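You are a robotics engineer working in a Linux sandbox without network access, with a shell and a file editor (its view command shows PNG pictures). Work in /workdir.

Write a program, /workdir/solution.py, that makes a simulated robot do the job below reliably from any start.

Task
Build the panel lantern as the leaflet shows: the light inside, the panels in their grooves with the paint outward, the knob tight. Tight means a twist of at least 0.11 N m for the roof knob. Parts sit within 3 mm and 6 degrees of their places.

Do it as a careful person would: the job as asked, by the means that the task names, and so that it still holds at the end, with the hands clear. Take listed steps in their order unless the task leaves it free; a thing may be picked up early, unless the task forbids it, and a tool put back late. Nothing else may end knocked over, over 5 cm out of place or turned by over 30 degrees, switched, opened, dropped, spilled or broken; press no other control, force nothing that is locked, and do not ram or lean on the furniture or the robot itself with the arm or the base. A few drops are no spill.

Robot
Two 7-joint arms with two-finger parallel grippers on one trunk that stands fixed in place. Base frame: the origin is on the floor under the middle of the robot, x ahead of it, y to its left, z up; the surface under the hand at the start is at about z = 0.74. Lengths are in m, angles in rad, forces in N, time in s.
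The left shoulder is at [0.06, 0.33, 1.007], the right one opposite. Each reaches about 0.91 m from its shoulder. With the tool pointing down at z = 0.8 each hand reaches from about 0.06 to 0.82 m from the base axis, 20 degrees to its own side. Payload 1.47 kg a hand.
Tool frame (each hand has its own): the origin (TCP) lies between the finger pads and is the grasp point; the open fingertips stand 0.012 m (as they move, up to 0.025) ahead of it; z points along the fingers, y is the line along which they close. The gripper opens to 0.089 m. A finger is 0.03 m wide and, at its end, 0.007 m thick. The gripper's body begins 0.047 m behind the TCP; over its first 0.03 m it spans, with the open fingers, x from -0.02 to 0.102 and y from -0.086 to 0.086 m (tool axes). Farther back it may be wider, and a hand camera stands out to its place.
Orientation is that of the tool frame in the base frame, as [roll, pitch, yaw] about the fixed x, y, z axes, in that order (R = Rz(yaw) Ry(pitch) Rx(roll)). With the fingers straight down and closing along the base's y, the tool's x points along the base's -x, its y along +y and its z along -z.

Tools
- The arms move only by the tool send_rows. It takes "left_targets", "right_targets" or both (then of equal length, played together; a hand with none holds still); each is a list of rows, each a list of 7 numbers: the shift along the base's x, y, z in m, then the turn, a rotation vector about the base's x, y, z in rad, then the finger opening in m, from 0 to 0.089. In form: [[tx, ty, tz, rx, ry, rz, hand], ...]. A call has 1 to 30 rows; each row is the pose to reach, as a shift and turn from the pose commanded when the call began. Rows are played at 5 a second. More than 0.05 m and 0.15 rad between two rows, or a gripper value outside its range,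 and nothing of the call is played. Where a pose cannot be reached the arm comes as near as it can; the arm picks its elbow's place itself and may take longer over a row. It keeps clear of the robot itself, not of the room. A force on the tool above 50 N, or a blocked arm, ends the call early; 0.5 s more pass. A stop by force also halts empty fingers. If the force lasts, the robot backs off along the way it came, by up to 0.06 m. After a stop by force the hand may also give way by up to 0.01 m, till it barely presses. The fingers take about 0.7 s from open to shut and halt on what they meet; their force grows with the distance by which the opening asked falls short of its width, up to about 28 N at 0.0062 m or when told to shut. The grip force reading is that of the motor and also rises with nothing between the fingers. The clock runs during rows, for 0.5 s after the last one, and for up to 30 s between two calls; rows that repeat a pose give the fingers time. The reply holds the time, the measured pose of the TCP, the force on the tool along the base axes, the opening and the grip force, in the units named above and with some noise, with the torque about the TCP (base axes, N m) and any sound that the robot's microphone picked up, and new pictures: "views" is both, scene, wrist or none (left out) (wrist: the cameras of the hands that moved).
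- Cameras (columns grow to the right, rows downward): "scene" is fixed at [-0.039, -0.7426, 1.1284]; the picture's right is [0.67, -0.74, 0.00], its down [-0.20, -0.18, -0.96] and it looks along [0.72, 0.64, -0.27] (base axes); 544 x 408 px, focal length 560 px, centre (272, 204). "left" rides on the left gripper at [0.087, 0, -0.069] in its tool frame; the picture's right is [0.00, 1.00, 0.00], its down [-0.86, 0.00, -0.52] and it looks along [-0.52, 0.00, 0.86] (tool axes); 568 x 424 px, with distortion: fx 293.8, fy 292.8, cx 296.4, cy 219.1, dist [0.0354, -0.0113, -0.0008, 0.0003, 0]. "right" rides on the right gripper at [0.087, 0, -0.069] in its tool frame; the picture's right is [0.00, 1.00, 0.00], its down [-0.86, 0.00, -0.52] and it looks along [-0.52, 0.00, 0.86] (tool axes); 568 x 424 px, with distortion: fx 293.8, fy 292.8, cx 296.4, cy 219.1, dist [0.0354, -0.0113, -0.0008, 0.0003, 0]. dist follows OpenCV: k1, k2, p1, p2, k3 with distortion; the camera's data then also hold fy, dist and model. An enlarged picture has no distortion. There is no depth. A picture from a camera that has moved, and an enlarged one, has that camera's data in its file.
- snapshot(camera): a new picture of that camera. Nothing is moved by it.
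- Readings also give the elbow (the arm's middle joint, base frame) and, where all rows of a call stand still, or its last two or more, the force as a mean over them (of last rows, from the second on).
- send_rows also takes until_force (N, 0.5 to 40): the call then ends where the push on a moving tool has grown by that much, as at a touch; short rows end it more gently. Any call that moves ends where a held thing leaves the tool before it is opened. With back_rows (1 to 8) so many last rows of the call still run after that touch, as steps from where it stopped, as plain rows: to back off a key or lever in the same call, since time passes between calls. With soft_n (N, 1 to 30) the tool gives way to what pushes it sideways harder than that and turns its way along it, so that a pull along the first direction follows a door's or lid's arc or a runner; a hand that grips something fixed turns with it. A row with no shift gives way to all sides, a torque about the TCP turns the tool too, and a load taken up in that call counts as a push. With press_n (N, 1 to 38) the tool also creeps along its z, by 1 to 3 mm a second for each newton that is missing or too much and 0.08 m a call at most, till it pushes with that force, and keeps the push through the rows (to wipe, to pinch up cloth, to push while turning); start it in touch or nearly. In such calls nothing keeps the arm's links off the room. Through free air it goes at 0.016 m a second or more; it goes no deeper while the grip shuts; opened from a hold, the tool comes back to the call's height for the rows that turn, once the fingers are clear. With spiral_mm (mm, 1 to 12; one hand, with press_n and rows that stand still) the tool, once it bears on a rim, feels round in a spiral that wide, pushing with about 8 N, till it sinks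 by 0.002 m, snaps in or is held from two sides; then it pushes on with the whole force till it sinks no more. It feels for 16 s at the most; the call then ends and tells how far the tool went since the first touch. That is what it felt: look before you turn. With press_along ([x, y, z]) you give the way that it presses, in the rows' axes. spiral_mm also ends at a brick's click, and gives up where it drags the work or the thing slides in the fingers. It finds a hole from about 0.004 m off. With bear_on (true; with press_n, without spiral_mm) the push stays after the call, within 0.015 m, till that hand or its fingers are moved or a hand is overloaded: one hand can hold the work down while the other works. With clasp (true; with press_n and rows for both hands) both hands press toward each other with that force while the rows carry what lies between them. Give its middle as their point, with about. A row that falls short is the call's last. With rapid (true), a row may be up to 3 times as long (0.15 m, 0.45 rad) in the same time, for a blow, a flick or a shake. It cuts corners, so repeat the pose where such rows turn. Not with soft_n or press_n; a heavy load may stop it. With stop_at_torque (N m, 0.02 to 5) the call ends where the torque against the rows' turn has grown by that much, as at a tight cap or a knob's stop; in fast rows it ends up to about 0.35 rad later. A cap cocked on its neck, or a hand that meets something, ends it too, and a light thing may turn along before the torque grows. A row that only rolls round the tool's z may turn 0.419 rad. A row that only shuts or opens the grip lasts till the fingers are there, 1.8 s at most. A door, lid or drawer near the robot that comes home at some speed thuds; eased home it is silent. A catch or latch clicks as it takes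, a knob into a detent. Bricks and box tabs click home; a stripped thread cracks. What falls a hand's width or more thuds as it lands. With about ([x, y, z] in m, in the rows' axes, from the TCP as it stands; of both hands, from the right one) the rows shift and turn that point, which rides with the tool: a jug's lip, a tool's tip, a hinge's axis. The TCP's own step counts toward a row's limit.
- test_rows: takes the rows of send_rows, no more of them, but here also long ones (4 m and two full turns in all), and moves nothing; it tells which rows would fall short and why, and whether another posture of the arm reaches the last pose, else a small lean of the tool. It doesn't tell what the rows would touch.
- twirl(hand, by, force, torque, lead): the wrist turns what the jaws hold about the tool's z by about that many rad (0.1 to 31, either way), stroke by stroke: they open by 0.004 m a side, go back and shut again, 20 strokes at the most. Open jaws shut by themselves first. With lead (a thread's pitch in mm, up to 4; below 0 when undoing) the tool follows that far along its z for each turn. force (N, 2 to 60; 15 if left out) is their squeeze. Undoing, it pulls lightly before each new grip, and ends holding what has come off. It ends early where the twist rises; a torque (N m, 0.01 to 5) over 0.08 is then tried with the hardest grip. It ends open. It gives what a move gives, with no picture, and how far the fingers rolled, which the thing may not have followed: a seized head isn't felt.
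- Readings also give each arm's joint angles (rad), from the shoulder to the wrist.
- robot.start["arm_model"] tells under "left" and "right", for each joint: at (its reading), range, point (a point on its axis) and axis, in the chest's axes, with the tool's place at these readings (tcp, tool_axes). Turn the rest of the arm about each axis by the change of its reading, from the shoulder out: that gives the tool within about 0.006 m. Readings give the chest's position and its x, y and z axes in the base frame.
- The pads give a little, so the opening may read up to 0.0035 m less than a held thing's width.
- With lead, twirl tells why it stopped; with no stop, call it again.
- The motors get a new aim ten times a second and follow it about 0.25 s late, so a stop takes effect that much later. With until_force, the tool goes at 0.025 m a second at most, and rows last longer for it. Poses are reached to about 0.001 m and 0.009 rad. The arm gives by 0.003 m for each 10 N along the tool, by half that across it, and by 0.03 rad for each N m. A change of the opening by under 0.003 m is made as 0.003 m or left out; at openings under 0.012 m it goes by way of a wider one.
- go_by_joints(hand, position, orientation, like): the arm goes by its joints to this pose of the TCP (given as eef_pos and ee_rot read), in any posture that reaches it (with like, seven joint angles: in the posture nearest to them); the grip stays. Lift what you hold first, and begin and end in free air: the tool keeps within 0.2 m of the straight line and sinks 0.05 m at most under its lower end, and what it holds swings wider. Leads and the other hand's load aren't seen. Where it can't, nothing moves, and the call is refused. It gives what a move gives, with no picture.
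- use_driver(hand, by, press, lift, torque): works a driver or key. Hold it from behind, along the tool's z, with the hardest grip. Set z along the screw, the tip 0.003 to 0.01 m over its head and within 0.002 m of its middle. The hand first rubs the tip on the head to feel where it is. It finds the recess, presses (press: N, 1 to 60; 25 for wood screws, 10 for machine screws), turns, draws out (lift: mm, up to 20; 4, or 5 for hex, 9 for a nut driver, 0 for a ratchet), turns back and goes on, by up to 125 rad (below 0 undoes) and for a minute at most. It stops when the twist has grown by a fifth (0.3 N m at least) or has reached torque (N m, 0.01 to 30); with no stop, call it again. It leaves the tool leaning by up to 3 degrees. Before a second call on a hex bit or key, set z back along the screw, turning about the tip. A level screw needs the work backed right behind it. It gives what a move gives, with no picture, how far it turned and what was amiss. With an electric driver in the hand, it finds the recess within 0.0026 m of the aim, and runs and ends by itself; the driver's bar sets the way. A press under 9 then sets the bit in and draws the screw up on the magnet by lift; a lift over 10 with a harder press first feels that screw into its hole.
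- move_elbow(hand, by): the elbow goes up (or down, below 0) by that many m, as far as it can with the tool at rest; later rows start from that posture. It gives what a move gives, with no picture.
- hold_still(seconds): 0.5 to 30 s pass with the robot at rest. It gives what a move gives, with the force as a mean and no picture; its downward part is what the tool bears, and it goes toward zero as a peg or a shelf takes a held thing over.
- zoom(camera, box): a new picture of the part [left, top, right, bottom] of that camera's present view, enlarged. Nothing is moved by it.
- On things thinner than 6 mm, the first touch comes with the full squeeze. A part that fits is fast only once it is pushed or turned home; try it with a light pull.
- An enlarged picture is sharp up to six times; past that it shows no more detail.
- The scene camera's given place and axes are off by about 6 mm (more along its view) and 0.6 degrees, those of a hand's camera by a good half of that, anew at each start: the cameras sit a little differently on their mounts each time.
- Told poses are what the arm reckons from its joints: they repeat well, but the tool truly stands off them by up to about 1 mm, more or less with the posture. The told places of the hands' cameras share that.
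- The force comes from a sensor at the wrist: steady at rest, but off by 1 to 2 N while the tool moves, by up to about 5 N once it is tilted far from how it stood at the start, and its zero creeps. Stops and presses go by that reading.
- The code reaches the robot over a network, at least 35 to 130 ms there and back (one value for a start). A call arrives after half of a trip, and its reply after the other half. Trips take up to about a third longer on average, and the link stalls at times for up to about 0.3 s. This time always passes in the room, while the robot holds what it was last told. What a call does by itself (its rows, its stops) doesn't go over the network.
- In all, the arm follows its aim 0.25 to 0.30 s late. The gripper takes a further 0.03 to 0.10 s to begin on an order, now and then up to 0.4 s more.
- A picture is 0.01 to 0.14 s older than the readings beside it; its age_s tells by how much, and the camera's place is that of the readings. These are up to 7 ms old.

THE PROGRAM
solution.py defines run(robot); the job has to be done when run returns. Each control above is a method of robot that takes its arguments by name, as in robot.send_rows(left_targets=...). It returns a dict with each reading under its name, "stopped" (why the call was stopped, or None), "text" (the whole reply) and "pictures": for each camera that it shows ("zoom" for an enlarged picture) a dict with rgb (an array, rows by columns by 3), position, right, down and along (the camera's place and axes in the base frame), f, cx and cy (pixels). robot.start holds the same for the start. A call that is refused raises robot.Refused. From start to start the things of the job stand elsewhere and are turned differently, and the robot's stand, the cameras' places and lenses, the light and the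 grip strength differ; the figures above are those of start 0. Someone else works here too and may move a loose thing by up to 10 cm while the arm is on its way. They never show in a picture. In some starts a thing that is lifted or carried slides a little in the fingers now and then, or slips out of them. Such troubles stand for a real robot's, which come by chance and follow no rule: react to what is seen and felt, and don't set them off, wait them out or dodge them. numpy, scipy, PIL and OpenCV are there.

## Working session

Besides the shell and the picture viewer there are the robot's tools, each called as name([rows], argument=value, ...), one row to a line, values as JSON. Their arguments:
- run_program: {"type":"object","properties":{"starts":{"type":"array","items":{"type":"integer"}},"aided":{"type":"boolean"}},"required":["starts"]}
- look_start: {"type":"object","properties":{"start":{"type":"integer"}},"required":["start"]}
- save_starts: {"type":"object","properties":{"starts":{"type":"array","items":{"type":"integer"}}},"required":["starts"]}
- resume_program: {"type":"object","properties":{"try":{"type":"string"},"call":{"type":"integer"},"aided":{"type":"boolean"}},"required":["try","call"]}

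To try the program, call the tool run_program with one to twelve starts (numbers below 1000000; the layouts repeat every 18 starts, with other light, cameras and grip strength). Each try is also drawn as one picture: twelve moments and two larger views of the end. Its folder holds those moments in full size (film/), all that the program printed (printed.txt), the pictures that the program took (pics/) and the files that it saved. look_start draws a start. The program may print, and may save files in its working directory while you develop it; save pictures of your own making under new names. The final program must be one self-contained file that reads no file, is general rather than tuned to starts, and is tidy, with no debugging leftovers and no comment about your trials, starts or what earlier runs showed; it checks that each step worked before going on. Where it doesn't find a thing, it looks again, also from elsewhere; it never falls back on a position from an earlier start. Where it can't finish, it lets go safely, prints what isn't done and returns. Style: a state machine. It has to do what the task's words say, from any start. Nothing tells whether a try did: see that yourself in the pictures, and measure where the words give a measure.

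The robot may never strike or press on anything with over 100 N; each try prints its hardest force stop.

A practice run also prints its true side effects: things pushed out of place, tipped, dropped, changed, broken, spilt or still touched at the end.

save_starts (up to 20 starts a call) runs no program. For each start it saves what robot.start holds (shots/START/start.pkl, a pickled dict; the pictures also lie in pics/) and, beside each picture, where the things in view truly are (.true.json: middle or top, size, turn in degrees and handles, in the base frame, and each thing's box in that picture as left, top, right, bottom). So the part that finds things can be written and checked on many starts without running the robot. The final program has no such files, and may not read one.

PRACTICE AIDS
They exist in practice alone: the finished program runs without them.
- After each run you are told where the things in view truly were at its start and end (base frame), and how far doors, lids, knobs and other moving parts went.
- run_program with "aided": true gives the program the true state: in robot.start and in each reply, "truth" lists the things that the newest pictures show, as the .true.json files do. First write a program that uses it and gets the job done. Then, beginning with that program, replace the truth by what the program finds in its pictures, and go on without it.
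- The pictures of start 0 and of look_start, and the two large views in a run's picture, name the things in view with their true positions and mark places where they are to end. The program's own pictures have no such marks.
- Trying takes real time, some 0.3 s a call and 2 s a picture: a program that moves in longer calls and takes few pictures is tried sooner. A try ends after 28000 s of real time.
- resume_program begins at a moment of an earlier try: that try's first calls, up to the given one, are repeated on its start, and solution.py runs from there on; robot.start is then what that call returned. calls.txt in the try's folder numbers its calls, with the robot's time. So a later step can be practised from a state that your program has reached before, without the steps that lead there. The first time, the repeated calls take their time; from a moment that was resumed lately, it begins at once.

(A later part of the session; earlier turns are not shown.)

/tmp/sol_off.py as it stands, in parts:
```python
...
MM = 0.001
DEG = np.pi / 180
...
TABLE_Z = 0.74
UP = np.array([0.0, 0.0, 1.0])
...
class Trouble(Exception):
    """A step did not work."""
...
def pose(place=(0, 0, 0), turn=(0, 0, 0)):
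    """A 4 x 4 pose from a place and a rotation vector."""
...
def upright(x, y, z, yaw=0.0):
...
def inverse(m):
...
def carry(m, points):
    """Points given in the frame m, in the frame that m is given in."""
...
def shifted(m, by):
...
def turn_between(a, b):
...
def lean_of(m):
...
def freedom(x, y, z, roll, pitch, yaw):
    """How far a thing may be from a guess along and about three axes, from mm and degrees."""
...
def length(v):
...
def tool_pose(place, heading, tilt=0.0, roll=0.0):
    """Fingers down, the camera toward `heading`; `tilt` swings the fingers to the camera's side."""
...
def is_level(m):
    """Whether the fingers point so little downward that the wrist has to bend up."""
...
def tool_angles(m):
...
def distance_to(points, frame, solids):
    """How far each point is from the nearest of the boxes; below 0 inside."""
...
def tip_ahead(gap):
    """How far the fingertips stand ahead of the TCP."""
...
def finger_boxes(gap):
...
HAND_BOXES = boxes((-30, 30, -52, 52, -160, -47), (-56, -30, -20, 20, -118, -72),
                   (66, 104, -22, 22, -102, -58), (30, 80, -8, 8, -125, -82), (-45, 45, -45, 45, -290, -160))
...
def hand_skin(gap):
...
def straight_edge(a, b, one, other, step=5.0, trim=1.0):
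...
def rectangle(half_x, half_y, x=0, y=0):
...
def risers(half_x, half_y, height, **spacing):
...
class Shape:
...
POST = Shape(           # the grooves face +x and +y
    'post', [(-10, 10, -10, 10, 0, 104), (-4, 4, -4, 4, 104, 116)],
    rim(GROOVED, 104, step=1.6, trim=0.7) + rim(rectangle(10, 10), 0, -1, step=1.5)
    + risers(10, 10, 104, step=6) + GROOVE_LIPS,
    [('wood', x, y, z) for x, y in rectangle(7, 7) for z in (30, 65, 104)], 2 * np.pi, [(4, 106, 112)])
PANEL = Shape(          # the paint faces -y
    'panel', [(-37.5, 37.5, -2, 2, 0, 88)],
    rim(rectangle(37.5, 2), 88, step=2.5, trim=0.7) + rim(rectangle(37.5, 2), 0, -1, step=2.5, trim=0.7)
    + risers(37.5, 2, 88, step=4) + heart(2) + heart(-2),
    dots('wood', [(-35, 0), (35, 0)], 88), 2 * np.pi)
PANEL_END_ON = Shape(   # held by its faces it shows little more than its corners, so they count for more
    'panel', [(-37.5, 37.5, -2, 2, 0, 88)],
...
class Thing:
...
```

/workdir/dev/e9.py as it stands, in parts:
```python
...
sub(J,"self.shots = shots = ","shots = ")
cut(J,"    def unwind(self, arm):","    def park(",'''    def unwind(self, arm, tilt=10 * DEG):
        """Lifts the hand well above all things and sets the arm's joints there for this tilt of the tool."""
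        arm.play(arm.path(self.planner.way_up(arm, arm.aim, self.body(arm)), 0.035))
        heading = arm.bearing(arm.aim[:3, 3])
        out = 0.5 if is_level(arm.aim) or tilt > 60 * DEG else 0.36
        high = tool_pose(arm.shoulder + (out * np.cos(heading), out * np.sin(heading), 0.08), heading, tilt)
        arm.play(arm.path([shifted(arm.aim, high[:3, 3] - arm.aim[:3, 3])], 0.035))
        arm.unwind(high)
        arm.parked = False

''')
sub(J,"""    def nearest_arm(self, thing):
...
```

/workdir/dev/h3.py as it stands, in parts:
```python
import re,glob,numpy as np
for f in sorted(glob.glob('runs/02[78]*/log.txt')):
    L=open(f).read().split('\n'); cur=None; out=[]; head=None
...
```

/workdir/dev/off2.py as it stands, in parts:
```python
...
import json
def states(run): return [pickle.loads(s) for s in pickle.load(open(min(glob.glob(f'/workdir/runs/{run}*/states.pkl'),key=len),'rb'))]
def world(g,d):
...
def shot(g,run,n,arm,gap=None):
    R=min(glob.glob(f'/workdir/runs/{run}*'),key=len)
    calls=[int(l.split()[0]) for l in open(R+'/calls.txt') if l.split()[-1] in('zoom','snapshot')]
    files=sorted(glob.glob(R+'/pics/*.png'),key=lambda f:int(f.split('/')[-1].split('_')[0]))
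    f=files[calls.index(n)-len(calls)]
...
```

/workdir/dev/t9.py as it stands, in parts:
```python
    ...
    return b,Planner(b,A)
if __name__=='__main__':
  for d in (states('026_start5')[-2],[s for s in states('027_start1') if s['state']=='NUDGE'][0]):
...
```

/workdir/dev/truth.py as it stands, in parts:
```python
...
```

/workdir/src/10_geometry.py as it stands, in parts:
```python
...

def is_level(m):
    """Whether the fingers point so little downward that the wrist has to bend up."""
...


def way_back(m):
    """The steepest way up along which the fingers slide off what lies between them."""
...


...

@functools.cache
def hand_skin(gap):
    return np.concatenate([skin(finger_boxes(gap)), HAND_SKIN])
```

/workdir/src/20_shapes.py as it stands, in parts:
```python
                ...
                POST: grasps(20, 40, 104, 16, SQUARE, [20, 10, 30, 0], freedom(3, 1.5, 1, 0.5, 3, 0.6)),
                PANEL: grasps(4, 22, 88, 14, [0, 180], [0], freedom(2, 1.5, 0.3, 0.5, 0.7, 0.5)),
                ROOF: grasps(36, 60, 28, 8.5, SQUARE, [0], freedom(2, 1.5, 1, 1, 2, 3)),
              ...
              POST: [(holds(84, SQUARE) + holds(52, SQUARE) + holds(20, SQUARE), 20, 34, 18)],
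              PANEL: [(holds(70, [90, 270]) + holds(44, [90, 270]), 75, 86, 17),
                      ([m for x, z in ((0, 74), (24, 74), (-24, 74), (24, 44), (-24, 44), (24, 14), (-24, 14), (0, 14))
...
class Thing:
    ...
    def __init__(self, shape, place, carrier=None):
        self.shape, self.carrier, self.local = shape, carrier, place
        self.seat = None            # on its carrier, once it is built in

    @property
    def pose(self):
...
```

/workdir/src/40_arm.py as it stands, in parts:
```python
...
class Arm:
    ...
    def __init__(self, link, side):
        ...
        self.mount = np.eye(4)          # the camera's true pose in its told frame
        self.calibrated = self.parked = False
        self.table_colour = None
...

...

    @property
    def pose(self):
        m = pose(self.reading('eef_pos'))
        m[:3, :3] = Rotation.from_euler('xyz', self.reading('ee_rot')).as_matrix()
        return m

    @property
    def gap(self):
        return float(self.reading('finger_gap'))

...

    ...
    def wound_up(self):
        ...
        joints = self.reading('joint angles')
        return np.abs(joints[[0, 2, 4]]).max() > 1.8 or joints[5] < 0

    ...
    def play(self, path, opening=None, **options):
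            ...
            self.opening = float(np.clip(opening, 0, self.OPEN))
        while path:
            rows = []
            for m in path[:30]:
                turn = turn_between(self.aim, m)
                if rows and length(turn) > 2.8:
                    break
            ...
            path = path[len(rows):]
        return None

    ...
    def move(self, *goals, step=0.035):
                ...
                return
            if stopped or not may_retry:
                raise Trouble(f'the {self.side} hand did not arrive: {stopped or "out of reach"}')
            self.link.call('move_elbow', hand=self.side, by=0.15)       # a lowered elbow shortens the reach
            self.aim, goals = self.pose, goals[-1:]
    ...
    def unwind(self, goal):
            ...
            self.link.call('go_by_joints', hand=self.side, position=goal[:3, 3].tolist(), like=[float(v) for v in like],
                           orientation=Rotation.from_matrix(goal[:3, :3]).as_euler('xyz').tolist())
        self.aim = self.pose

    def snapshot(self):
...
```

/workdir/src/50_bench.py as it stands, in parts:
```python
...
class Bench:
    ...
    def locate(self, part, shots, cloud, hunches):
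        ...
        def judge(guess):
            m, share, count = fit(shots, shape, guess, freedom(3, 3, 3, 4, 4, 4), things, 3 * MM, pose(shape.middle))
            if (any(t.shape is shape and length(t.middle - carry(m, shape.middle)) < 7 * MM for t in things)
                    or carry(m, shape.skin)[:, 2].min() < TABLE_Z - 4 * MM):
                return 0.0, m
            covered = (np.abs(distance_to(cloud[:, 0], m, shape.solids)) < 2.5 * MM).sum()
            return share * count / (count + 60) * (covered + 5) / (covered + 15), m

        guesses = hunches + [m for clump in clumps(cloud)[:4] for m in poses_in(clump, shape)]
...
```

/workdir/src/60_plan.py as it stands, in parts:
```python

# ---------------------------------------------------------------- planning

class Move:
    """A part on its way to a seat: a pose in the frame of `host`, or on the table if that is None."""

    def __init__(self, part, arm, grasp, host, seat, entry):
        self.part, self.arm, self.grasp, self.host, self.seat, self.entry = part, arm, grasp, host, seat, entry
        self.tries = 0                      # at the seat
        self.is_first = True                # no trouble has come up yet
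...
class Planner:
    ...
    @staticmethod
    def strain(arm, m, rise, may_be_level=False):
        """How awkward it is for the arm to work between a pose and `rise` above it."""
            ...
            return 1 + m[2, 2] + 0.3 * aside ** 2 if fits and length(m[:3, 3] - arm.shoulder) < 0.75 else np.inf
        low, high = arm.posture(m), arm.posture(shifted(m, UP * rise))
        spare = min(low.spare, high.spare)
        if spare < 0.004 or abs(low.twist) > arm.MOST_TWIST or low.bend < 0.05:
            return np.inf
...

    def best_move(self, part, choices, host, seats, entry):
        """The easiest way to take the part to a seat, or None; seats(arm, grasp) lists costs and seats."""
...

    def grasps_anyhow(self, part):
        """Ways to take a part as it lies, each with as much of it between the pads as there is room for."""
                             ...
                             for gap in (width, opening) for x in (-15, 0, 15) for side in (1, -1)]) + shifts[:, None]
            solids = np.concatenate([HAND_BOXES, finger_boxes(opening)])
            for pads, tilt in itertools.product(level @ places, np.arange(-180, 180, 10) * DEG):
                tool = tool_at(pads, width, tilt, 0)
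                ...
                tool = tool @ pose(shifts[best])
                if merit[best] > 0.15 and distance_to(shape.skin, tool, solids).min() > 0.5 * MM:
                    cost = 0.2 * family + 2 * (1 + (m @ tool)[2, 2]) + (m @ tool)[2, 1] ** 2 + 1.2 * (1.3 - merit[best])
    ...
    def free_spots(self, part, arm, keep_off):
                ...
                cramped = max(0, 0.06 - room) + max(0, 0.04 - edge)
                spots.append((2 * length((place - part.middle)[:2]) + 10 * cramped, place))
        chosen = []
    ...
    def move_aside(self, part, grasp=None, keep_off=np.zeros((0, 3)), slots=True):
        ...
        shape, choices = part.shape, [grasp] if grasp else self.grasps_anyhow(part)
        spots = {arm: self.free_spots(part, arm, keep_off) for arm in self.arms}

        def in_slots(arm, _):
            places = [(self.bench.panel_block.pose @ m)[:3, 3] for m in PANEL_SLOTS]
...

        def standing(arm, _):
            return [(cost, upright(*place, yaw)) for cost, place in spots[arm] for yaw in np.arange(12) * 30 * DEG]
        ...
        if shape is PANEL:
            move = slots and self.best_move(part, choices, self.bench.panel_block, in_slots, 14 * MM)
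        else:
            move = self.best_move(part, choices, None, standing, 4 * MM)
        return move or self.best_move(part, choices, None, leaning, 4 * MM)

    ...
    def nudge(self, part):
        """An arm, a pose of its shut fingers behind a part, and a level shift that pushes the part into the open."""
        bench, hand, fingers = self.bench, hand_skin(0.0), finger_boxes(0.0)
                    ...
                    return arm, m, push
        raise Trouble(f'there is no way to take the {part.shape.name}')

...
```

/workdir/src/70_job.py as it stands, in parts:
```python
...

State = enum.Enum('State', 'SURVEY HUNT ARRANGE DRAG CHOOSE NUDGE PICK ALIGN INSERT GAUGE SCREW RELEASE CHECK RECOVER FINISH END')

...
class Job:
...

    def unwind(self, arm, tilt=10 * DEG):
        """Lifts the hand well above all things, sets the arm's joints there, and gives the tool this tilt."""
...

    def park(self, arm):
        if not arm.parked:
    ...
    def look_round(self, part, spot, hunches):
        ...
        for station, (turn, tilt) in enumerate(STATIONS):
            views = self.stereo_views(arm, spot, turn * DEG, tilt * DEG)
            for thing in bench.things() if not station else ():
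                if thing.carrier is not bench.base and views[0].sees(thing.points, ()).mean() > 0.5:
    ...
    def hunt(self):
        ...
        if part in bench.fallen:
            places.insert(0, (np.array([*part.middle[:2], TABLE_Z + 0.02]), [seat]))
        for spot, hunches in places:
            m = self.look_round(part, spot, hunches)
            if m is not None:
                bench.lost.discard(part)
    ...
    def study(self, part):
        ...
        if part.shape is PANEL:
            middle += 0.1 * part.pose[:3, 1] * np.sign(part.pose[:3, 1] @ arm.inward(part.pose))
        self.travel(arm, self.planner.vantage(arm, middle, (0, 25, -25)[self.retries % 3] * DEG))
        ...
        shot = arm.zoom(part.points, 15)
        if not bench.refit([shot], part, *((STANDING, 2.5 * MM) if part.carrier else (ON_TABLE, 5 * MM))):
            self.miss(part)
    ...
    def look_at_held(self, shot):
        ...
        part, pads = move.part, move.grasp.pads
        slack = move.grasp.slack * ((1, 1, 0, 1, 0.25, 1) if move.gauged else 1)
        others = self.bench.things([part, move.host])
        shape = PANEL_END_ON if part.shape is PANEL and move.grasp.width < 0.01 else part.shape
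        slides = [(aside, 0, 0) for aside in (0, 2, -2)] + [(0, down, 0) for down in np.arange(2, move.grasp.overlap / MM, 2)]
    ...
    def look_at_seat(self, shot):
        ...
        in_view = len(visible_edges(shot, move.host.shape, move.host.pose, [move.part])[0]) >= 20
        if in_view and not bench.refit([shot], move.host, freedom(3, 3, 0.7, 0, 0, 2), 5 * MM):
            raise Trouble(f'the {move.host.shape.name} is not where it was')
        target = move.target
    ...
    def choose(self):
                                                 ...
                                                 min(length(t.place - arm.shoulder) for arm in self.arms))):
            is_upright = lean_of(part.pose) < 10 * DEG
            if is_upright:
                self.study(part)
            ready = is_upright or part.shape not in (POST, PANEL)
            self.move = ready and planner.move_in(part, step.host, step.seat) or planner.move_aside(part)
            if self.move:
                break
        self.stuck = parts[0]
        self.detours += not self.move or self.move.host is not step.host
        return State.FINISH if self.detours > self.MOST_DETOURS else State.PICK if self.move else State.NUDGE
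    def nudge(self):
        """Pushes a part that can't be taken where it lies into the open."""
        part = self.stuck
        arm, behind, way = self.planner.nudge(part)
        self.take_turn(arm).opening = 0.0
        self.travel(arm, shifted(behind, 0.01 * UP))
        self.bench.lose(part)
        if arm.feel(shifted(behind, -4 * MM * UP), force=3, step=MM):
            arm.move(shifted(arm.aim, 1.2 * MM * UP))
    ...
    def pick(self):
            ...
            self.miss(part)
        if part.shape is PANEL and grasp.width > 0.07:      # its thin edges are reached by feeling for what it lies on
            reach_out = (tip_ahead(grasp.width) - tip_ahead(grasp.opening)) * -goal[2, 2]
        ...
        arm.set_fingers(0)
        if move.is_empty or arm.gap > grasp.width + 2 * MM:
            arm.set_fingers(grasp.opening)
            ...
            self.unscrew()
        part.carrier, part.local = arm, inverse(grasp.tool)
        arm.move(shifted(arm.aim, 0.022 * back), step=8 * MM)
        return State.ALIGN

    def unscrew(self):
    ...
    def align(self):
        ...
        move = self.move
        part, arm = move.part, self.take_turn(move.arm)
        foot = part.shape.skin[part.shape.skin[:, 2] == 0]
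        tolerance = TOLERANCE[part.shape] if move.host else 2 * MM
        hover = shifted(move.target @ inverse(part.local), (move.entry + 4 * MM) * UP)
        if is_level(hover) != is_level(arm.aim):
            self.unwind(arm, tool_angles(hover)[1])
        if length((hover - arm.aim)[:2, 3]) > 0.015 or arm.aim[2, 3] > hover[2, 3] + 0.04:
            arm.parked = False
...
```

```bash
cd /workdir; cat dev/off.py dev/debug.py dev/ed.py | cut -c1-260
```

```text
import sys,pickle,glob,time,numpy as np,cv2
sys.path[:0]=['/workdir','/workdir/dev']
from mont import mont
def load(*nums):
    g={}
    src=''.join(open(f).read() for f in sorted(glob.glob('/workdir/src/*.py')) if not nums or int(f.split('/')[-1][:2]) in nums)
    open('/tmp/sol_off.py','w').write(src)
    exec(compile(src,'/tmp/sol_off.py','exec'),g); return g
class FakeArm:
    def __init__(s,tool,gap=0.089): s.pose=tool; s.gap=gap; s.mount=np.eye(4); s.table_colour=None
NAMES={'base':'lantern base','roof':'lantern roof','post block':'post block','panel block':'slotted block','light':'battery tea light','knob':'roof knob','post':'grooved post','panel':'poured panel'}
def draw(g,shot,items,k=2,things=()):
    im=cv2.resize(shot.rgb[...,::-1].astype(np.uint8),None,fx=k,fy=k,interpolation=cv2.INTER_CUBIC)
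    for shape,m in items:
        if len(shape.edges): pts=g['visible_edges'](shot,shape,m,things)[0]
        else: pts=np.array([p for c,p in shape.probes])
        for p in shot.project(g['carry'](m,pts)): cv2.circle(im,tuple(np.round(((p+.5)*k-.5)*16).astype(int).tolist()),18,(0,0,255),-1,cv2.LINE_AA,4)
    return im


# ================= development only
import pickle, base64, traceback, sys
_LOG=open('log.txt','w'); _J=[None]; _N=[0]; _SH=[0]; _SNAP=[]; _TRUTH=[None]; _FITS=[]
def log(*a):
    j=_J[0]; print('%3d %6.1f'%(_N[0],j.link.readings['time_s'] if j else 0),*a,file=_LOG,flush=True)
def _p(m,ref=None):
    if ref is not None: m=inverse(ref)@m
    return '(%.2f %.2f %.2f | %.2f %.2f %.2f)'%(*(m[:3,3]*1000),*np.degrees(Rotation.from_matrix(m[:3,:3]).as_rotvec()))
_call=Link.call
def call(self,name,**kw):
    r=_call(self,name,**kw); _N[0]+=1
    if r.get('truth'): _TRUTH[0]=r['truth']
    if name not in('zoom','snapshot'):
        side=kw.get('hand') or ('left' if 'left_targets' in kw else 'right')
        a=_J[0].arms[side=='right']; m=a.pose; q=a.reading('joint angles')
        o={k:v for k,v in kw.items() if 'targets' not in k and k not in('position','orientation','like','hand')}
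        log('  ',name[:4],side[0],len(kw.get(side+'_targets',[])),' '.join('%s=%s'%(k[:7],v) for k,v in o.items()),'at %.1f %.1f %.1f'%tuple(m[:3,3]*1000),'h/t/r %.1f %.1f %.1f'%tuple(np.degrees(tool_angles(m))),'F',a.reading('contact_force'),'Tz',a.reading('f
        if name=='twirl' or 'press_n' in kw or 'stop_at_torque' in kw: log('     ',' ; '.join(l for l in r['text'].split('\n') if not l.startswith(('left_','right_','chest','time_s')))[:400])
        for k,v in r.items():
            if 'sound' in k and v: log('   SOUND',v)
    return r
Link.call=call
_shot=Shot.__init__
def shot_init(self,picture,arm):
    _shot(self,picture,arm); self.n=_N[0]; self.marks={}
    _flush(); _FITS.append(self)
Shot.__init__=shot_init
def _flush():
    for s in _FITS[-3:]:
        if not s.marks or getattr(s,'drawn',None)==list(map(id,s.marks.values())): continue
        k=2; im=cv2.resize(s.rgb[...,::-1].astype(np.uint8),None,fx=k,fy=k,interpolation=cv2.INTER_CUBIC)
        for px in s.marks.values():
            for p in px: cv2.circle(im,tuple(np.round(((p+.5)*k-.5)*16).astype(int).tolist()),16,(0,0,255),-1,cv2.LINE_AA,4)
        cv2.putText(im,str(s.n),(5,25),0,.8,(255,255,255),2)
        cv2.imwrite('ov_%03d.jpg'%s.n,im,[1,85]); s.drawn=list(map(id,s.marks.values()))
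    del _FITS[:-3]
_NAMES={'base':'lantern base','roof':'lantern roof','post block':'post block','panel block':'slotted block','light':'battery tea light','knob':'roof knob','post':'grooved post','panel':'poured panel'}
def _vs(shape,m):
    T=_TRUTH[0]
    if not T: return ''
    if isinstance(T,dict): T=T.get('things',sum((v if isinstance(v,list) else v.get('things',[]) for v in T.values() if isinstance(v,(list,dict))),[]))
    c=carry(m,(0,0,0.0145 if shape is KNOB else shape.height/2)); T=[t for t in T if t['name']==_NAMES.get(shape.name)]
    if not T: return 'T?'
    t=min(T,key=lambda t:length(t['centre']-c))
    return 'T %.1f %.1f %.1f y%.0f t%s'%(*((t['centre']-c)*1000),np.degrees(wrap(t['yaw']*DEG-yaw_of(m),shape.period or 1e-6)),t['tilt'])
_QUIET=[0]; _bf=best_fit
def best_fit(shots,shape,guesses,*a):
    guesses=list(guesses); _QUIET[0]=1
    try: r=_bf(shots,shape,guesses,*a)
    finally: _QUIET[0]=0
    if sys._getframe(2).f_code.co_name!='find' or r.share>0.6: log('    fit',shape.name,[s.n for s in shots],'share %.2f n %d'%(r.share,r.count),'d',_p(r.pose,guesses[0]),'at %.1f %.1f %.1f'%tuple(r.pose[:3,3]*1000),_vs(shape,r.pose))
    return r
_loc=Bench.locate
def locate(self,part,shots,cloud,hunches):
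    merit,m=_loc(self,part,shots,cloud,hunches)
    log('    LOCATE',part.shape.name,'merit %.2f cloud %d'%(merit,len(cloud)),*(('mid %.0f %.0f %.0f lean %.0f'%(*(carry(m,part.shape.middle)*1000),lean_of(m)/DEG),_vs(part.shape,m)) if m is not None else ())); return merit,m
Bench.locate=locate
_fit=fit
def fit(shots,shape,guess,slack=ON_TABLE,things=(),*a,**kw):
    r=_fit(shots,shape,guess,slack,things,*a,**kw)
    if not _QUIET[0] and sys._getframe(1).f_code.co_name!='judge': log('    fit',shape.name,[s.n for s in shots],'share %.2f n %d'%(r.share,r.count),'d',_p(r.pose,guess),'at %.1f %.1f %.1f'%tuple(r.pose[:3,3]*1000),('mount '+_p(shots[0].arm.mount)) if 'mount_s
    for s in shots:
        key=(shape.name,tuple(np.round(r.pose[:2,3]/0.03)))
        if r.share>=getattr(s,'best',{}).get(key,0):
            s.best={**getattr(s,'best',{}),key:r.share}
            s.marks[key]=s.project(carry(r.pose,visible_edges(s,shape,r.pose,things)[0]))
    return r
def _dump(j):
    T=j.bench.all+j.arms; ix=lambda t:None if t is None else T.index(t); m=j.move
    return dict(call=_N[0],state=j.state.name,things=[(ix(t.carrier),t.local.copy(),t in j.bench.lost) for t in j.bench.all],seats=[t.seat for t in j.bench.all],fallen=[ix(t) for t in j.bench.fallen],table=j.bench.table,
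        arms=[{k:v for k,v in vars(a).items() if k!='link'} for a in j.arms],
        move=m and dict(vars(m),part=ix(m.part),arm=ix(m.arm),host=ix(m.host),grasp=tuple(m.grasp)))
def _restore(robot,d):
    class R: start=dict(robot.start,**{'arm_model':{s:dict(point=[[0,0,0]]) for s in('left','right')},'pictures':{s:dict(f=1,cx=0,cy=0,rgb=np.zeros((2,2,3)),position=[0,0,0],right=[1,0,0],down=[0,1,0],along=[0,0,1]) for s in('left','right')}})
    j=Job(R); j.link.robot=robot; T=j.bench.all+j.arms; ob=lambda i:None if i is None else T[i]
    j.bench.lost=set(); j.bench.table=d['table']; j.state=State[d['state']]
    for t,(c,l,lost) in zip(j.bench.all,d['things']):
        t.carrier,t.local=ob(c),l
        if lost: j.bench.lost.add(t)
    for t,s in zip(j.bench.all,d['seats']): t.seat=s
    j.bench.fallen={T[i] for i in d.get('fallen',[])}
    for a,v in zip(j.arms,d['arms']):
        vars(a).update(v)
        if length((a.aim-a.pose)[:3,3])>0.003: print('aim differs',a.side,a.aim[:3,3],a.pose[:3,3]); a.aim=a.pose
    if d['move']:
        m=d['move']; j.move=Move(ob(m['part']),ob(m['arm']),Grasp(*m['grasp']),ob(m['host']),m['seat'],m['entry'])
        vars(j.move).update({k:v for k,v in m.items() if k not in('part','arm','host','grasp')})
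    _N[0]=d['call']; return j
def _wrap(name):
    f=getattr(Job,name)
    def g(self):
        _SNAP.append(pickle.dumps(_dump(self))); pickle.dump(_SNAP,open('states.pkl','wb'))
        m=self.move
        log(name.upper(),''.join(s.name for s in self.open_steps()[:1]),('%s %s try %d'%(m.arm.side,m.part.shape.name,m.tries)) if m else '')
        try:
            r=f(self); m=self.move
            if name=='choose' and m: log('   PLAN',m.part.shape.name,'lean %.0f'%(lean_of(m.part.pose)/DEG),'to',m.host.shape.name if m.host else 'table lean %.0f'%(lean_of(m.seat)/DEG),'w %.0f ov %.0f'%(m.grasp.width*1000,m.grasp.overlap*1000))
            return r
        except Trouble as t: log('TROUBLE',t); raise
        finally: _flush()
    setattr(Job,name,g)
for _s in State:
    if _s is not State.END: _wrap(_s.name.lower())
_LEFT=[None]; _feel=Arm.feel
def feel(self,*a,**k):
    r=_feel(self,*a,**k); m=_J[0].move
    if m and m.goal is not None: _LEFT[0]=_J[0].height_left()
    return r
Arm.feel=feel
_ins=Job.insert
def _insert(self):
    m=self.move; a=m.arm; f=m.part.shape.skin[m.part.shape.skin[:,2]==0]; T=m.goal@m.part.local
    off=carry(inverse(T),carry(m.part.pose,f))-f
    _LEFT[0]=None; r=_ins(self); log('RESULT',m.part.shape.name,'try',m.tries,r.name,'off x %.2f..%.2f y %.2f..%.2f'%tuple(1000*v for v in(off[:,0].min(),off[:,0].max(),off[:,1].min(),off[:,1].max())),'left %.1f'%(_LEFT[0]*1000)); return r
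Job.insert=_insert
RESUME=None
import time; _T0=time.time()
_pa=paint_ahead
def paint_ahead(shot,m,things):
    s=shot.sample
    def smp(im,px,*a):
        r=s(im,px,*a); log('    PAINT bare %.2f n %d eye %.3f'%(r.mean(),r.size,carry(inverse(m),shot.eye[:3,3])[1])); return r
    shot.sample=smp
    try: r=_pa(shot,m,things); log('    PAINT',_vs(PANEL,r)); return r
    finally: del shot.sample
def run(robot):
    j=_J[0]=_restore(robot,pickle.loads(base64.b64decode(RESUME))) if RESUME else Job(robot)
    try: j.run()
    except Exception: log(traceback.format_exc()); print(traceback.format_exc()[-600:])
    import time; log('END real %.0f cpu %.0f'%(time.time()-_T0,time.process_time()))
def sub(f,a,b):
    f='/workdir/'+f; s=open(f).read(); assert s.count(a)==1,(f,a[:80],s.count(a)); open(f,'w').write(s.replace(a,b))
def cut(f,a,z,b):
    """replace from a up to (not including) z"""
    f='/workdir/'+f; s=open(f).read(); assert s.count(a)==1,(f,a[:80],s.count(a)); i=s.index(a); j=s.index(z,i+1) if z else len(s); open(f,'w').write(s[:i]+b+s[j:])
G,S,V,A,B,P,J,D='src/10_geometry.py','src/20_shapes.py','src/30_vision.py','src/40_arm.py','src/50_bench.py','src/60_plan.py','src/70_job.py','dev/debug.py'
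```

```bash
cd /workdir; cat > dev/t10.py <<'E'
from off2 import *
import re,os
g=load(); globals().update({k:v for k,v in g.items() if k not in('load','shot','__builtins__','__name__')})
cases=[]
for R in sorted(glob.glob('/workdir/runs/02[78]_*')):
    run=os.path.basename(R); S=[pickle.loads(s) for s in pickle.load(open(R+'/states.pkl','rb'))]; L=open(R+'/log.txt').read()
    calls=[int(l.split()[0]) for l in open(R+'/calls.txt') if l.split()[-1] in('zoom','snapshot')]
    files=sorted(glob.glob(R+'/pics/*.png'),key=lambda f:int(f.split('/')[-1].split('_')[0]))
    for a,d,e in zip(S,S[1:],S[2:]):
        m=d['move']
        if a['state']=='PICK' and d['state']=='ALIGN' and m['grasp'][2]<0.01 and m['host']==0 and 'seats' in d:
            b,arms=world(g,d); T=b.all+arms; part,arm=T[m['part']],T[m['arm']]; grasp=Grasp(*m['grasp']); seq=[]; l0=part.local
            for k in re.finditer(r'fit panel \[(\d+)\].* at (\S+) (\S+) (\S+) T (\S+) (\S+) (\S+)',L):
                n=int(k[1])
                if not d['call']<n<=e['call'] or (seq and seq[-1][0]==n): continue
                f=files[calls.index(n)-len(calls)]; p=json.load(open(f[:-3]+'json')); p['rgb']=cv2.imread(f)[...,::-1].copy()
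                arm.pose=camera_pose(p)@inverse(arm.camera); arm.gap=0.004; s=Shot(p,arm)
                slides=[(x,0) for x in(0,2,-2)]+[(0,z) for z in np.arange(2,28,2)]
                r=best_fit([s],PANEL_END_ON,(shifted(part.pose@pose((x*MM,0,0)),-z*MM*UP) for x,z in [(0,0)]+slides[3:]),grasp.slack,b.things([part,b.base]),2*MM,grasp.pads)
                if r.share>=.5: part.pose=r.pose
                at=np.array(list(map(float,k.groups()[1:4])))*MM; Tt=np.array(list(map(float,k.groups()[4:])))*MM
                seq.append((n,p,at+44*MM*part.pose[:3,2]+Tt))
            part.local=l0; cases.append((run,d,seq))
pickle.dump(cases,open('/tmp/held.pkl','wb')); print(len(cases))
E
cat > dev/t11.py <<'E'
from off2 import *
g=load(); globals().update({k:v for k,v in g.items() if k not in('load','shot','__builtins__','__name__')})
def shape(far):
    return Shape('panel',[(-37.5,37.5,-2,2,0,88)],risers(37.5,2,88,step=8)+[s for x,z in rectangle(37.5,44,0,44) for s in straight_edge((x,-2,z),(x,2,z),(np.sign(x),0,0),(0,0,np.sign(z-44)),step=0.35)],period=2*np.pi)
def trial(name,slack,anchor,show=False):
    E=[]
    for run,d,seq in pickle.load(open('/tmp/held.pkl','rb')):
        b,arms=world(g,d); T=b.all+arms; m=d['move']; part,arm=T[m['part']],T[m['arm']]; grasp=Grasp(*m['grasp']); out=[]; l0=part.local
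        for n,p,truth in seq:
            arm.pose=camera_pose(p)@inverse(arm.camera); arm.gap=0.004; s=Shot(p,arm)
            if anchor: part.local=l0
            r=best_fit([s],PANEL_END_ON,(shifted(part.pose,-z*MM*UP) for z in np.arange(0,28,2)),slack,b.things([part,b.base]),2*MM,grasp.pads)
            if r.share>=.5: part.pose=r.pose
            e=(truth-part.middle)/MM; out.append((r.share,e@arm.pose[:3,0],e[2]))
        if out:
            E.append(out[-1])
            if show and (abs(out[-1][1])>1.3 or abs(out[-1][2])>1.8 or min(o[0] for o in out)<.7): print('  ',run,seq[0][0],' | '.join('%.2f %.1f %.1f'%o for o in out))
    E=np.array(E); print(name,len(E),'x mean %.2f sd %.2f max %.1f; z mean %.2f sd %.2f max %.1f; share min %.2f'%(E[:,1].mean(),E[:,1].std(),abs(E[:,1]).max(),E[:,2].mean(),E[:,2].std(),abs(E[:,2]).max(),E[:,0].min()))
if __name__=='__main__':
    trial('old',freedom(2,1.5,.3,.5,.7,.5),0)
    trial('new',freedom(.3,1.5,1.5,.5,.7,.5),0,1)
    trial('new anchored',freedom(.3,1.5,1.5,.5,.7,.5),1)
    trial('tight anchored',freedom(.15,1.5,1.5,.5,.3,.5),1,1)
E
cd dev; python3 t10.py && python3 t11.py
```

```text
78
old 30 x mean 0.89 sd 1.20 max 5.7; z mean 0.59 sd 2.70 max 13.3; share min 0.55
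   028_start10 406 0.88 -1.2 -2.7 | 0.92 -0.8 -2.1 | 0.92 -0.6 -2.2 | 0.92 -0.1 -2.4 | 0.96 -0.2 -2.4
   028_start10 460 0.82 0.4 -1.2 | 1.00 -0.1 -0.6 | 1.00 -0.3 -1.4 | 1.00 -0.3 -1.8
   028_start12 462 0.93 0.2 -3.5 | 0.91 0.7 -4.0 | 1.00 1.3 -4.5 | 0.94 1.2 -5.4 | 0.97 0.8 -3.5
   028_start12 625 0.40 -3.7 -0.6
   028_start13 768 0.91 -2.2 -2.1 | 0.94 -2.8 -1.5 | 0.94 -2.3 -1.3 | 0.97 -2.9 -1.1
   028_start15 977 0.85 1.2 -0.1 | 1.00 1.3 0.1 | 1.00 0.8 0.9 | 1.00 1.1 0.3 | 1.00 1.5 -0.2
   028_start6 224 0.97 -3.4 -1.1 | 0.90 -2.9 -1.7 | 1.00 -2.6 -1.2 | 1.00 -2.9 -1.4 | 0.95 -2.2 -1.4
   028_start6 494 1.00 1.3 0.2 | 0.91 1.6 -0.2 | 0.94 1.4 -0.1 | 1.00 1.6 -0.1
new 30 x mean -0.02 sd 1.18 max 3.7; z mean -0.46 sd 0.96 max 3.5; share min 0.40
new anchored 30 x mean -0.25 sd 1.10 max 3.7; z mean -0.45 sd 1.04 max 4.8; share min 0.40
   028_start10 460 0.82 0.5 -1.1 | 1.00 0.0 -0.6 | 1.00 -0.2 -1.4 | 1.00 -0.3 -1.8
   028_start12 462 0.78 -0.5 -8.6 | 0.94 0.4 -4.7 | 0.97 0.9 -4.9 | 0.74 -0.0 -20.7 | 0.97 0.3 -3.9
   028_start12 625 0.40 -3.7 -0.6
   028_start13 768 0.91 -2.3 -2.4 | 0.78 -2.4 -0.9 | 0.88 -1.9 -0.9 | 0.78 -2.5 -0.5
   028_start6 224 0.76 -2.8 -1.6 | 0.71 -2.2 -2.8 | 0.76 -1.8 -2.3 | 0.68 -2.2 -2.5 | 0.71 -1.4 -2.5
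   028_start6 494 1.00 1.1 0.1 | 1.00 1.3 -0.4 | 1.00 1.1 -0.3 | 1.00 1.3 -0.3
   028_start9 381 0.88 -1.1 -0.5 | 1.00 -1.2 -0.3 | 1.00 -0.7 -1.2 | 1.00 -1.3 -0.5
tight anchored 30 x mean -0.24 sd 1.03 max 3.7; z mean -0.41 sd 0.96 max 3.9; share min 0.40
```

```bash
cd /workdir; cp -r src /tmp/src_bak5; cat > dev/e12.py <<'E'
import sys; sys.path.insert(0,'dev'); from ed import *
cut(G,'def is_level(m):','def way_back','')
sub(S,"freedom(2, 1.5, 0.3, 0.5, 0.7, 0.5)","freedom(0.5, 1.5, 1.3, 0.5, 0.7, 0.5)")
sub(S,"holds(70, [90, 270]) + holds(44, [90, 270]), 75","[m for z in (44, 70, 18) for m in holds(z, [90, 270])], 75")
sub(S,"""        self.seat = None            # on its carrier, once it is built in
""","""        self.seat = None            # on its carrier, once it is built in
        self.origin = None          # its pose when it was last picked up
""")
# arm
sub(A,"self.calibrated = self.parked = False","self.calibrated = self.parked = self.fell_short = False")
sub(A,"return np.abs(joints[[0, 2, 4]]).max() > 1.8 or joints[5] < 0","return self.fell_short or np.abs(joints[[0, 2, 4]]).max() > 1.8 or joints[5] < 0")
sub(A,"""            if stopped or not may_retry:
""","""            if stopped or not may_retry:
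                self.fell_short = not stopped
""")
sub(A,"""as_euler('xyz').tolist())
        self.aim = self.pose
""","""as_euler('xyz').tolist())
        self.aim, self.fell_short = self.pose, False
""")
sub(A,"""        while path:
            rows = []
""","""        while path:
            if length((path[0] - self.aim)[:3, 3]) > 0.045 or length(turn_between(self.aim, path[0])) > 0.145:
                path = self.line(self.aim, path[0], 0.02) + path[1:]
            rows = []
""")
# bench
sub(B,"""                    or carry(m, shape.skin)[:, 2].min() < TABLE_Z - 4 * MM):
                return 0.0, m
            covered = (np.abs(distance_to(cloud[:, 0], m, shape.solids)) < 2.5 * MM).sum()
            return share * count / (count + 60) * (covered + 5) / (covered + 15), m
""","""                    or self.room([carry(m, shape.middle)]) < -3 * MM or sunk > 4 * MM):
                return 0.0, m
            covered = (np.abs(distance_to(cloud[:, 0], m, shape.solids)) < 2.5 * MM).sum()
            return share * count / (count + 60) * max((covered + 5) / (covered + 15), 0.8 * share ** 2), shifted(m, sunk * UP)
""")
sub(B,"""3 * MM, pose(shape.middle))
""","""3 * MM, pose(shape.middle))
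            sunk = max(0, TABLE_Z - carry(m, shape.skin)[:, 2].min())
""")
# plan
sub(P,'''    """A part on its way to a seat: a pose in the frame of `host`, or on the table if that is None."""

    def __init__(self, part, arm, grasp, host, seat, entry):
        self.part, self.arm, self.grasp, self.host, self.seat, self.entry = part, arm, grasp, host, seat, entry
''','''    """A part on its way to a seat: a pose in the frame of `host`, or in the base frame if that is None."""

    def __init__(self, part, arm, grasp, host, seat, entry, then=None):
        self.part, self.arm, self.grasp, self.host, self.seat, self.entry = part, arm, grasp, host, seat, entry
        self.then = then                    # the move of the other hand, if that takes the part over at the seat
''')
sub(P,'''    @property
    def target(self):
        return self.host.pose @ self.seat if self.host else self.seat
''','''    @property
    def target(self):
        return self.host.pose @ self.seat if self.host else self.seat

    def take_hold(self):
        """Notes where the part is in the hand: the pads have centred it, but not drawn it along."""
        off = carry(inverse(self.arm.pose) @ self.part.pose, self.grasp.tool[:3, 3])
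        self.part.carrier, self.part.local = self.arm, pose(off * (1, 0, 1)) @ inverse(self.grasp.tool)
''')
cut(P,'    def strain(arm, m, rise, may_be_level=False):','        low, high = arm.posture','''    def strain(arm, m, rise):
        """How awkward it is for the arm to work between a pose and `rise` above it."""
''')
sub(P,"abs(low.twist) > arm.MOST_TWIST or low.bend < 0.05:","abs(low.twist) > arm.MOST_TWIST or low.bend < 0.05 or m[2, 2] > -0.45:")
cut(P,'    def best_move(self, part, choices','    def grasps_anyhow','''    def can_pick(self, arm, part, grasp):
        """Whether there is room to take the part and to lift it, out of a slot or groove too."""
        margin = min(-1.8 * MM, self.bench.room(part.points[part.points[:, 2] > TABLE_Z + 0.035], [part]) - MM)
        return self.is_clear(arm, part, grasp, part.pose @ grasp.tool, 0.016, margin)

    def best_move(self, part, choices, host, seats, entry, holder=None):
        """The easiest way to take the part to a seat, or None; seats(arm, grasp) lists costs and seats."""
        options = []
        for arm, (index, grasp) in itertools.product([holder] if holder else self.arms, enumerate(choices)):
            pick = 0 if holder else self.strain(arm, part.pose @ grasp.tool, 0.025) + grasp.cost
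            for cost, seat in seats(arm, grasp) if pick < np.inf else ():
                move = Move(part, arm, grasp, host, seat, entry)
                cost += pick + self.strain(arm, move.target @ grasp.tool, entry + 0.012)
                if cost < np.inf:
                    options.append((cost, index, move))
        can_pick = functools.cache(lambda arm, k: holder or self.can_pick(arm, part, choices[k]))
        fits_in = (move for _, index, move in sorted(options, key=lambda option: option[0]) if can_pick(move.arm, index))
        return next((move for move in itertools.islice(fits_in, 300) if self.is_clear(
            move.arm, part, move.grasp, move.target @ move.grasp.tool, entry, 2 * MM)), None)

    def move_in(self, part, host, seat, choices=None, holder=None):
        """A move that builds the part in."""
        turns = np.arange(0, 2 * np.pi - 0.01, part.shape.period or 30 * DEG)
        seats = [(0, seat @ upright(0, 0, 0, turn)) for turn in turns]
        return self.best_move(part, choices or FOR_BUILDING[part.shape], host, lambda *_: seats, ENTRY[part.shape], holder)

    def move_to_slot(self, part, choices, holder=None):
        """A move that stands a panel, held by its faces, in its block."""
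        def slots(arm, grasp):
            places = [(self.bench.panel_block.pose @ m)[:3, 3] for m in PANEL_SLOTS if grasp.width < 0.01]
            return [(4 * length(place - arm.shoulder), m @ upright(0, 0, 0, turn))
                    for m, place in zip(PANEL_SLOTS, places) for turn in (0, np.pi) if length(place - part.place) > 0.02]

        return self.best_move(part, choices, self.bench.panel_block, slots, 14 * MM, holder)

    def meeting(self, giver, grasp, then):
        """The pose in the air at which a part passes most easily from hand to hand, or None."""
        leans, options = np.arange(-45, 46, 15) * DEG, []
        for heading, tilt, roll in itertools.product(np.arange(24) * 15 * DEG, leans, leans):
            taking = tool_pose(MEETING_PLACE, heading, tilt, roll)
            giving = taking @ inverse(then.grasp.tool) @ grasp.tool
            apart = giver.sign * (taking - giving)[1, 2]        # each hand comes from its own side
            if apart > 0.8:
                cost = self.strain(giver, giving, 0) + self.strain(then.arm, taking, 0) + 2 * max(giving[2, 2], taking[2, 2])
                options.append((cost - apart, giving @ inverse(grasp.tool)))
        cost, m = min(options, key=lambda option: option[0], default=(np.inf, None))
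        return m if cost < np.inf else None

    def move_by_both(self, part, host, seat):
        """A move in which one hand takes a panel as it lies, and the other takes it over as building needs."""
        options, choices = [], self.grasps_anyhow(part)
        for (giver, taker), hold in itertools.product(itertools.permutations(self.arms), FOR_BUILDING[PANEL]):
            then = self.move_in(part, host, seat, [hold], taker) or self.move_to_slot(part, [hold], taker)
            for grasp in choices if then else ():
                room = distance_to(carry(hold.tool, hand_skin(hold.opening)), grasp.tool, hand_boxes(grasp.opening)).min()
                cost = self.strain(giver, part.pose @ grasp.tool, 0.025) + grasp.cost + 0.5 * (then.host is not host)
                if room > 8 * MM and cost < np.inf:
                    options.append((cost - 25 * min(room, 0.02), giver, grasp, then))
        for _, giver, grasp, then in sorted(options, key=lambda option: option[0]):
            m = self.meeting(giver, grasp, then) if self.can_pick(giver, part, grasp) else None
            if m is not None:
                return Move(part, giver, grasp, None, m, 0, then)
        return None

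''')
sub(P,"            solids = np.concatenate([HAND_BOXES, finger_boxes(opening)])\n","")
sub(P,"distance_to(shape.skin, tool, solids).min()","distance_to(shape.skin, tool, hand_boxes(opening)).min()")
sub(G,"@functools.cache\ndef hand_skin","def hand_boxes(gap):\n    return np.concatenate([finger_boxes(gap), HAND_BOXES])\n\n\n@functools.cache\ndef hand_skin")
sub(P,"""                spots.append((2 * length""","""                if part.shape is PANEL:     # either hand may have to take it from there
                    cramped += max(0, max(length((place - other.shoulder)[:2]) for other in self.arms) - 0.63)
                spots.append((2 * length""")
cut(P,"        def in_slots(arm, _):","        def standing","")
sub(P,"""        spots = {arm: self.free_spots""","""        holder = part.carrier if grasp else None
        spots = {arm: self.free_spots""")
sub(P,"""slots and self.best_move(part, choices, self.bench.panel_block, in_slots, 14 * MM)""","""slots and self.move_to_slot(part, choices, holder)""")
sub(P,"standing, 4 * MM)","standing, 4 * MM, holder)")
sub(P,"leaning, 4 * MM)","leaning, 4 * MM, holder)")
sub(P,"""# ---------------------------------------------------------------- planning
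""","""# ---------------------------------------------------------------- planning

MEETING_PLACE = (0.45, 0, 1.03)

""")
sub(P,"""        raise Trouble(f'there is no way to take the {part.shape.name}')""","        return None")
sub(P,"that pushes the part into the open.\"\"\"","that pushes it into the open; or None.\"\"\"")
# job
sub(J,"NUDGE PICK ALIGN INSERT GAUGE SCREW RELEASE CHECK RECOVER FINISH END')","NUDGE PICK HAND_OVER ALIGN INSERT GAUGE SCREW RELEASE '\n                           'CHECK RECOVER FINISH END')")
cut(J,"    def unwind(self, arm, tilt","    def park",'''    def unwind(self, arm):
        """Lifts the hand well above all things, and sets the arm's joints there."""
        arm.parked = False
        arm.play(arm.path(self.planner.way_up(arm, arm.aim, self.body(arm)), 0.035))
        heading = arm.bearing(arm.aim[:3, 3])
        high = tool_pose(arm.shoulder + (0.36 * np.cos(heading), 0.36 * np.sin(heading), 0.08), heading, 10 * DEG)
        arm.play(arm.path([shifted(arm.aim, (high - arm.aim)[:3, 3])], 0.035))
        arm.unwind(high)
        arm.move(high)

''')
sub(J,"""        if is_level(hover) != is_level(arm.aim):
            self.unwind(arm, tool_angles(hover)[1])
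""","")
sub(J,"""        part, arm = move.part, self.take_turn(move.arm)
        foot =""","""        part, arm = move.part, self.take_turn(move.arm)
        if move.then:
            return State.HAND_OVER
        foot =""")
sub(J,"""            views = self.stereo_views(arm, spot, turn * DEG, tilt * DEG)
""","""            try:
                views = self.stereo_views(self.take_turn(arm), spot, turn * DEG, tilt * DEG)
            except Trouble as trouble:
                print(f'HUNT: {trouble}')
                continue
""")
sub(J,"""TABLE_Z + 0.02]), [seat]))""","""TABLE_Z + 0.02]), [seat]))
        if part in bench.fallen and part.origin is not None:
            places[0][1].append(part.origin)
            places.insert(1, (np.array([*part.origin[:2, 3], TABLE_Z + 0.02]), [part.origin]))""")
sub(J,"np.sign(part.pose[:3, 1] @ arm.inward(part.pose))","np.sign(part.pose[:3, 1] @ (arm.inward(part.pose) + 3 * UP))")
sub(J,"""        if not bench.refit([shot], part, *((STANDING, 2.5 * MM) if part.carrier else (ON_TABLE, 5 * MM))):""","""        if not bench.refit([shot], part, *((ON_TABLE, 5 * MM) if part.stands else (STANDING, 2.5 * MM))):""")
sub(J,"slack = move.grasp.slack * ((1, 1, 0, 1, 0.25, 1) if move.gauged else 1)","slack = move.grasp.slack\n        if move.gauged:\n            slack = np.array([2 * MM, *slack[1:] * (1, 0, 1, 0.25, 1)])")
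cut(J,"            is_upright = lean_of(part.pose) < 10 * DEG","        self.stuck = parts[0]","""            is_upright = lean_of(part.pose) < 10 * DEG
            if is_upright or part.shape is PANEL:
                self.study(part)
            self.move = ((is_upright or part.shape is not POST) and planner.move_in(part, step.host, step.seat)
                         or part.shape is PANEL and planner.move_by_both(part, step.host, step.seat)
                         or planner.move_aside(part))
            if self.move:
                break
""")
sub(J,"self.detours += not self.move or self.move.host is not step.host","self.detours += not self.move or (self.move.then or self.move).host is not step.host")
sub(J,"""        part = self.stuck
        arm, behind, way = self.planner.nudge(part)
        self.take_turn(arm).opening = 0.0
        self.travel(arm, shifted(behind, 0.01 * UP))
        self.bench.lose(part)
""","""        part, plan = self.stuck, self.planner.nudge(self.stuck)
        if plan is None:
            self.bench.lose(part)
            raise Trouble(f'there is no way to take the {part.shape.name}')
        arm, behind, way = plan
        self.take_turn(arm).opening = 0.0
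        self.travel(arm, shifted(behind, 0.01 * UP))
        self.bench.lose(part)
""")
cut(J,"        if part.shape is PANEL and grasp.width > 0.07:","        if move.is_empty or arm.gap >","""        by_edges = part.shape is PANEL and grasp.width > 0.07       # they are reached by feeling for what it lies on
        if by_edges:
            reach_out = (tip_ahead(grasp.width) - tip_ahead(grasp.opening)) * -goal[2, 2]
            arm.feel(shifted(goal, -(reach_out + 5 * MM) * back), force=3, step=MM)
            arm.move(shifted(arm.aim, (reach_out + 0.4 * MM) * back))
        arm.set_fingers(grasp.width - 8 * MM if by_edges else 0)
""")
sub(J,"""        part.carrier, part.local = arm, inverse(grasp.tool)
        arm.move(shifted(arm.aim, 0.022 * back), step=8 * MM)
        return State.ALIGN
""",'''        part.origin = part.pose
        move.take_hold()
        arm.move(shifted(arm.aim, 0.022 * back), step=8 * MM)
        return State.ALIGN

    def hand_over(self):
        """Holds the part out for the other hand, and lets go once that has it."""
        move, then = self.move, self.move.then
        part, giver, taker = move.part, move.arm, then.arm

        def before_grip(distance):
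            return part.pose @ then.grasp.tool @ pose((0, 0, -distance))

        self.travel(giver, move.seat @ inverse(part.local))
        self.look_at_held(giver.zoom(part.points))
        taker.opening = then.grasp.opening
        self.travel(taker, before_grip(0.1))
        taker.move(before_grip(0.04), step=0.02)
        self.bench.refit([taker.zoom(part.points)], part, freedom(1, 1, 1, 1, 1, 1), 2.5 * MM)
        if not taker.feel(before_grip(0.03), before_grip(0), force=4):
            taker.set_fingers(0)
        if then.is_empty or taker.gap > then.grasp.width + 2 * MM:
            taker.set_fingers(then.grasp.opening)
            taker.move(taker.aim @ pose((0, 0, -0.1)), step=0.02)
            raise Trouble(f'the {taker.side} hand did not get the {part.shape.name}')
        then.take_hold()
        self.move = then
        giver.set_fingers(move.grasp.opening)
        giver.move(giver.aim @ pose((0, 0, -0.08)), step=0.02)
        return State.ALIGN
''')
sub(J,"""        if in_view and not bench.refit([shot], move.host, freedom(3, 3, 0.7, 0, 0, 2), 5 * MM):
            raise""","""        if in_view and not bench.refit([shot], move.host, freedom(3, 3, 0.7, 0, 0, 2), 5 * MM) and move.is_first:
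            raise""")
# dev
sub(D,"move=m and dict(vars(m),part=ix(m.part),arm=ix(m.arm),host=ix(m.host),grasp=tuple(m.grasp)))","origins=[t.origin for t in j.bench.all],move=mv(m))")
sub(D,"; m=j.move\n    return dict(call","; m=j.move\n    mv=lambda m:m and dict(vars(m),part=ix(m.part),arm=ix(m.arm),host=ix(m.host),grasp=tuple(m.grasp),then=mv(m.then))\n    return dict(call")
cut(D,"    if d['move']:\n","    _N[0]=d['call']","""    def mv(m):
        if not m: return None
        r=Move(ob(m['part']),ob(m['arm']),Grasp(*m['grasp']),ob(m['host']),m['seat'],m['entry'],mv(m.get('then')))
        vars(r).update({k:v for k,v in m.items() if k not in('part','arm','host','grasp','then')}); return r
    j.move=mv(d['move'])
    for t,o in zip(j.bench.all,d.get('origins',[])): t.origin=o
""")
sub(D,"m.host.shape.name if m.host else 'table lean","m.host.shape.name if m.host else 'hand %s then %s'%(m.then.arm.side,m.then.host.shape.name) if m.then else 'table lean")
E
python3 dev/e12.py && python3 build.py dev && cat dev/t9.py | head -20
```

```text
from off2 import *
g=load(); globals().update({k:v for k,v in g.items() if k[0]!='_'})
import truth
def planner(d):
    b,arms=world(g,d)
    class R: pass
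    r=R(); r.start=truth.start(5); link=Link(r); A=[Arm(link,'left'),Arm(link,'right')]
    for a,v in zip(A,d['arms']): a.shoulder=v['shoulder']
    return b,Planner(b,A)
if __name__=='__main__':
  for d in (states('026_start5')[-2],[s for s in states('027_start1') if s['state']=='NUDGE'][0]):
    b,P=planner(d)
    part=[p for p in b.panels if p.seat is None][0]; print(part.middle,np.degrees(lean_of(part.pose)),part.pose[2,:3],b.panel_block.place,b.base.place)
    t=time.time(); print([w[:2].round(2).tolist() for w in P.ways_out(part)[:5]]); a,m,way=P.nudge(part); print(a.side,m[:3,3],np.degrees(tool_angles(m)),way,time.time()-t)
```

```bash
cd /workdir; cat > dev/t12.py <<'E'
from t9 import *
import os
for R in sorted(glob.glob('/workdir/runs/02[78]_*')):
    run=os.path.basename(R); seen=[]
    for d in [pickle.loads(s) for s in pickle.load(open(R+'/states.pkl','rb'))]:
        if d['state']!='CHOOSE': continue
        b,P=planner(d); 
        for part in b.panels:
            if part.carrier is None and part not in b.lost and lean_of(part.pose)>10*DEG and not any(length(part.middle-s)<.02 for s in seen):
                seen.append(part.middle); n=sum(p.seat is not None for p in b.panels); t=time.time(); seat=PANEL_SEATS[n]
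                part.pose=shifted(part.pose,max(0,TABLE_Z-part.points[:,2].min())*UP)
                m=P.move_in(part,b.base,seat) or P.move_by_both(part,b.base,seat) or P.move_aside(part)
                s='%s %d mid %s lean %.0f: '%(run[4:],d['call'],(part.middle*1000).round().astype(int),lean_of(part.pose)/DEG)
                if not m: s+='NONE'
                else:
                    s+='%s w%.0f z%.0f '%(m.arm.side[0],m.grasp.width*1000,m.grasp.pads[2,3]*1000)
                    if m.then: s+='HAND>%s give %s take %s'%(m.then.host.shape.name[:5],*(np.degrees(tool_angles(m.seat@k.grasp.tool)).round().astype(int) for k in(m,m.then)))
                    else: s+=m.host.shape.name if m.host else 'table %s'%(m.seat[:2,3]*1000).round()
                print(s,'%.1fs'%(time.time()-t),flush=True)
E
cd dev; python3 t12.py
```

```text
Traceback (most recent call last):
  File "/workdir/dev/t12.py", line 12, in <module>
    m=P.move_in(part,b.base,seat) or P.move_by_both(part,b.base,seat) or P.move_aside(part)
                                     ~~~~~~~~~~~~~~^^^^^^^^^^^^^^^^^^
  File "/tmp/sol_off.py", line 1291, in move_by_both
    m = self.meeting(giver, grasp, then) if self.can_pick(giver, part, grasp) else None
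                                            ~~~~~~~~~~~~~^^^^^^^^^^^^^^^^^^^^
  File "/tmp/sol_off.py", line 1234, in can_pick
    margin = min(-1.8 * MM, self.bench.room(part.points[part.points[:, 2] > TABLE_Z + 0.035], [part]) - MM)
                            ~~~~~~~~~~~~~~~^^^^^^^^^^^^^^^^^^^^^^^^^^^^^^^^^^^^^^^^^^^^^^^^^^^^^^^^^^
  File "/tmp/sol_off.py", line 1054, in room
    return self.gaps(points, but, most).min()
           ~~~~~~~~~~~~~~~~~~~~~~~~~~~~~~~~^^
ValueError: zero-size array to reduction operation minimum which has no identity
```

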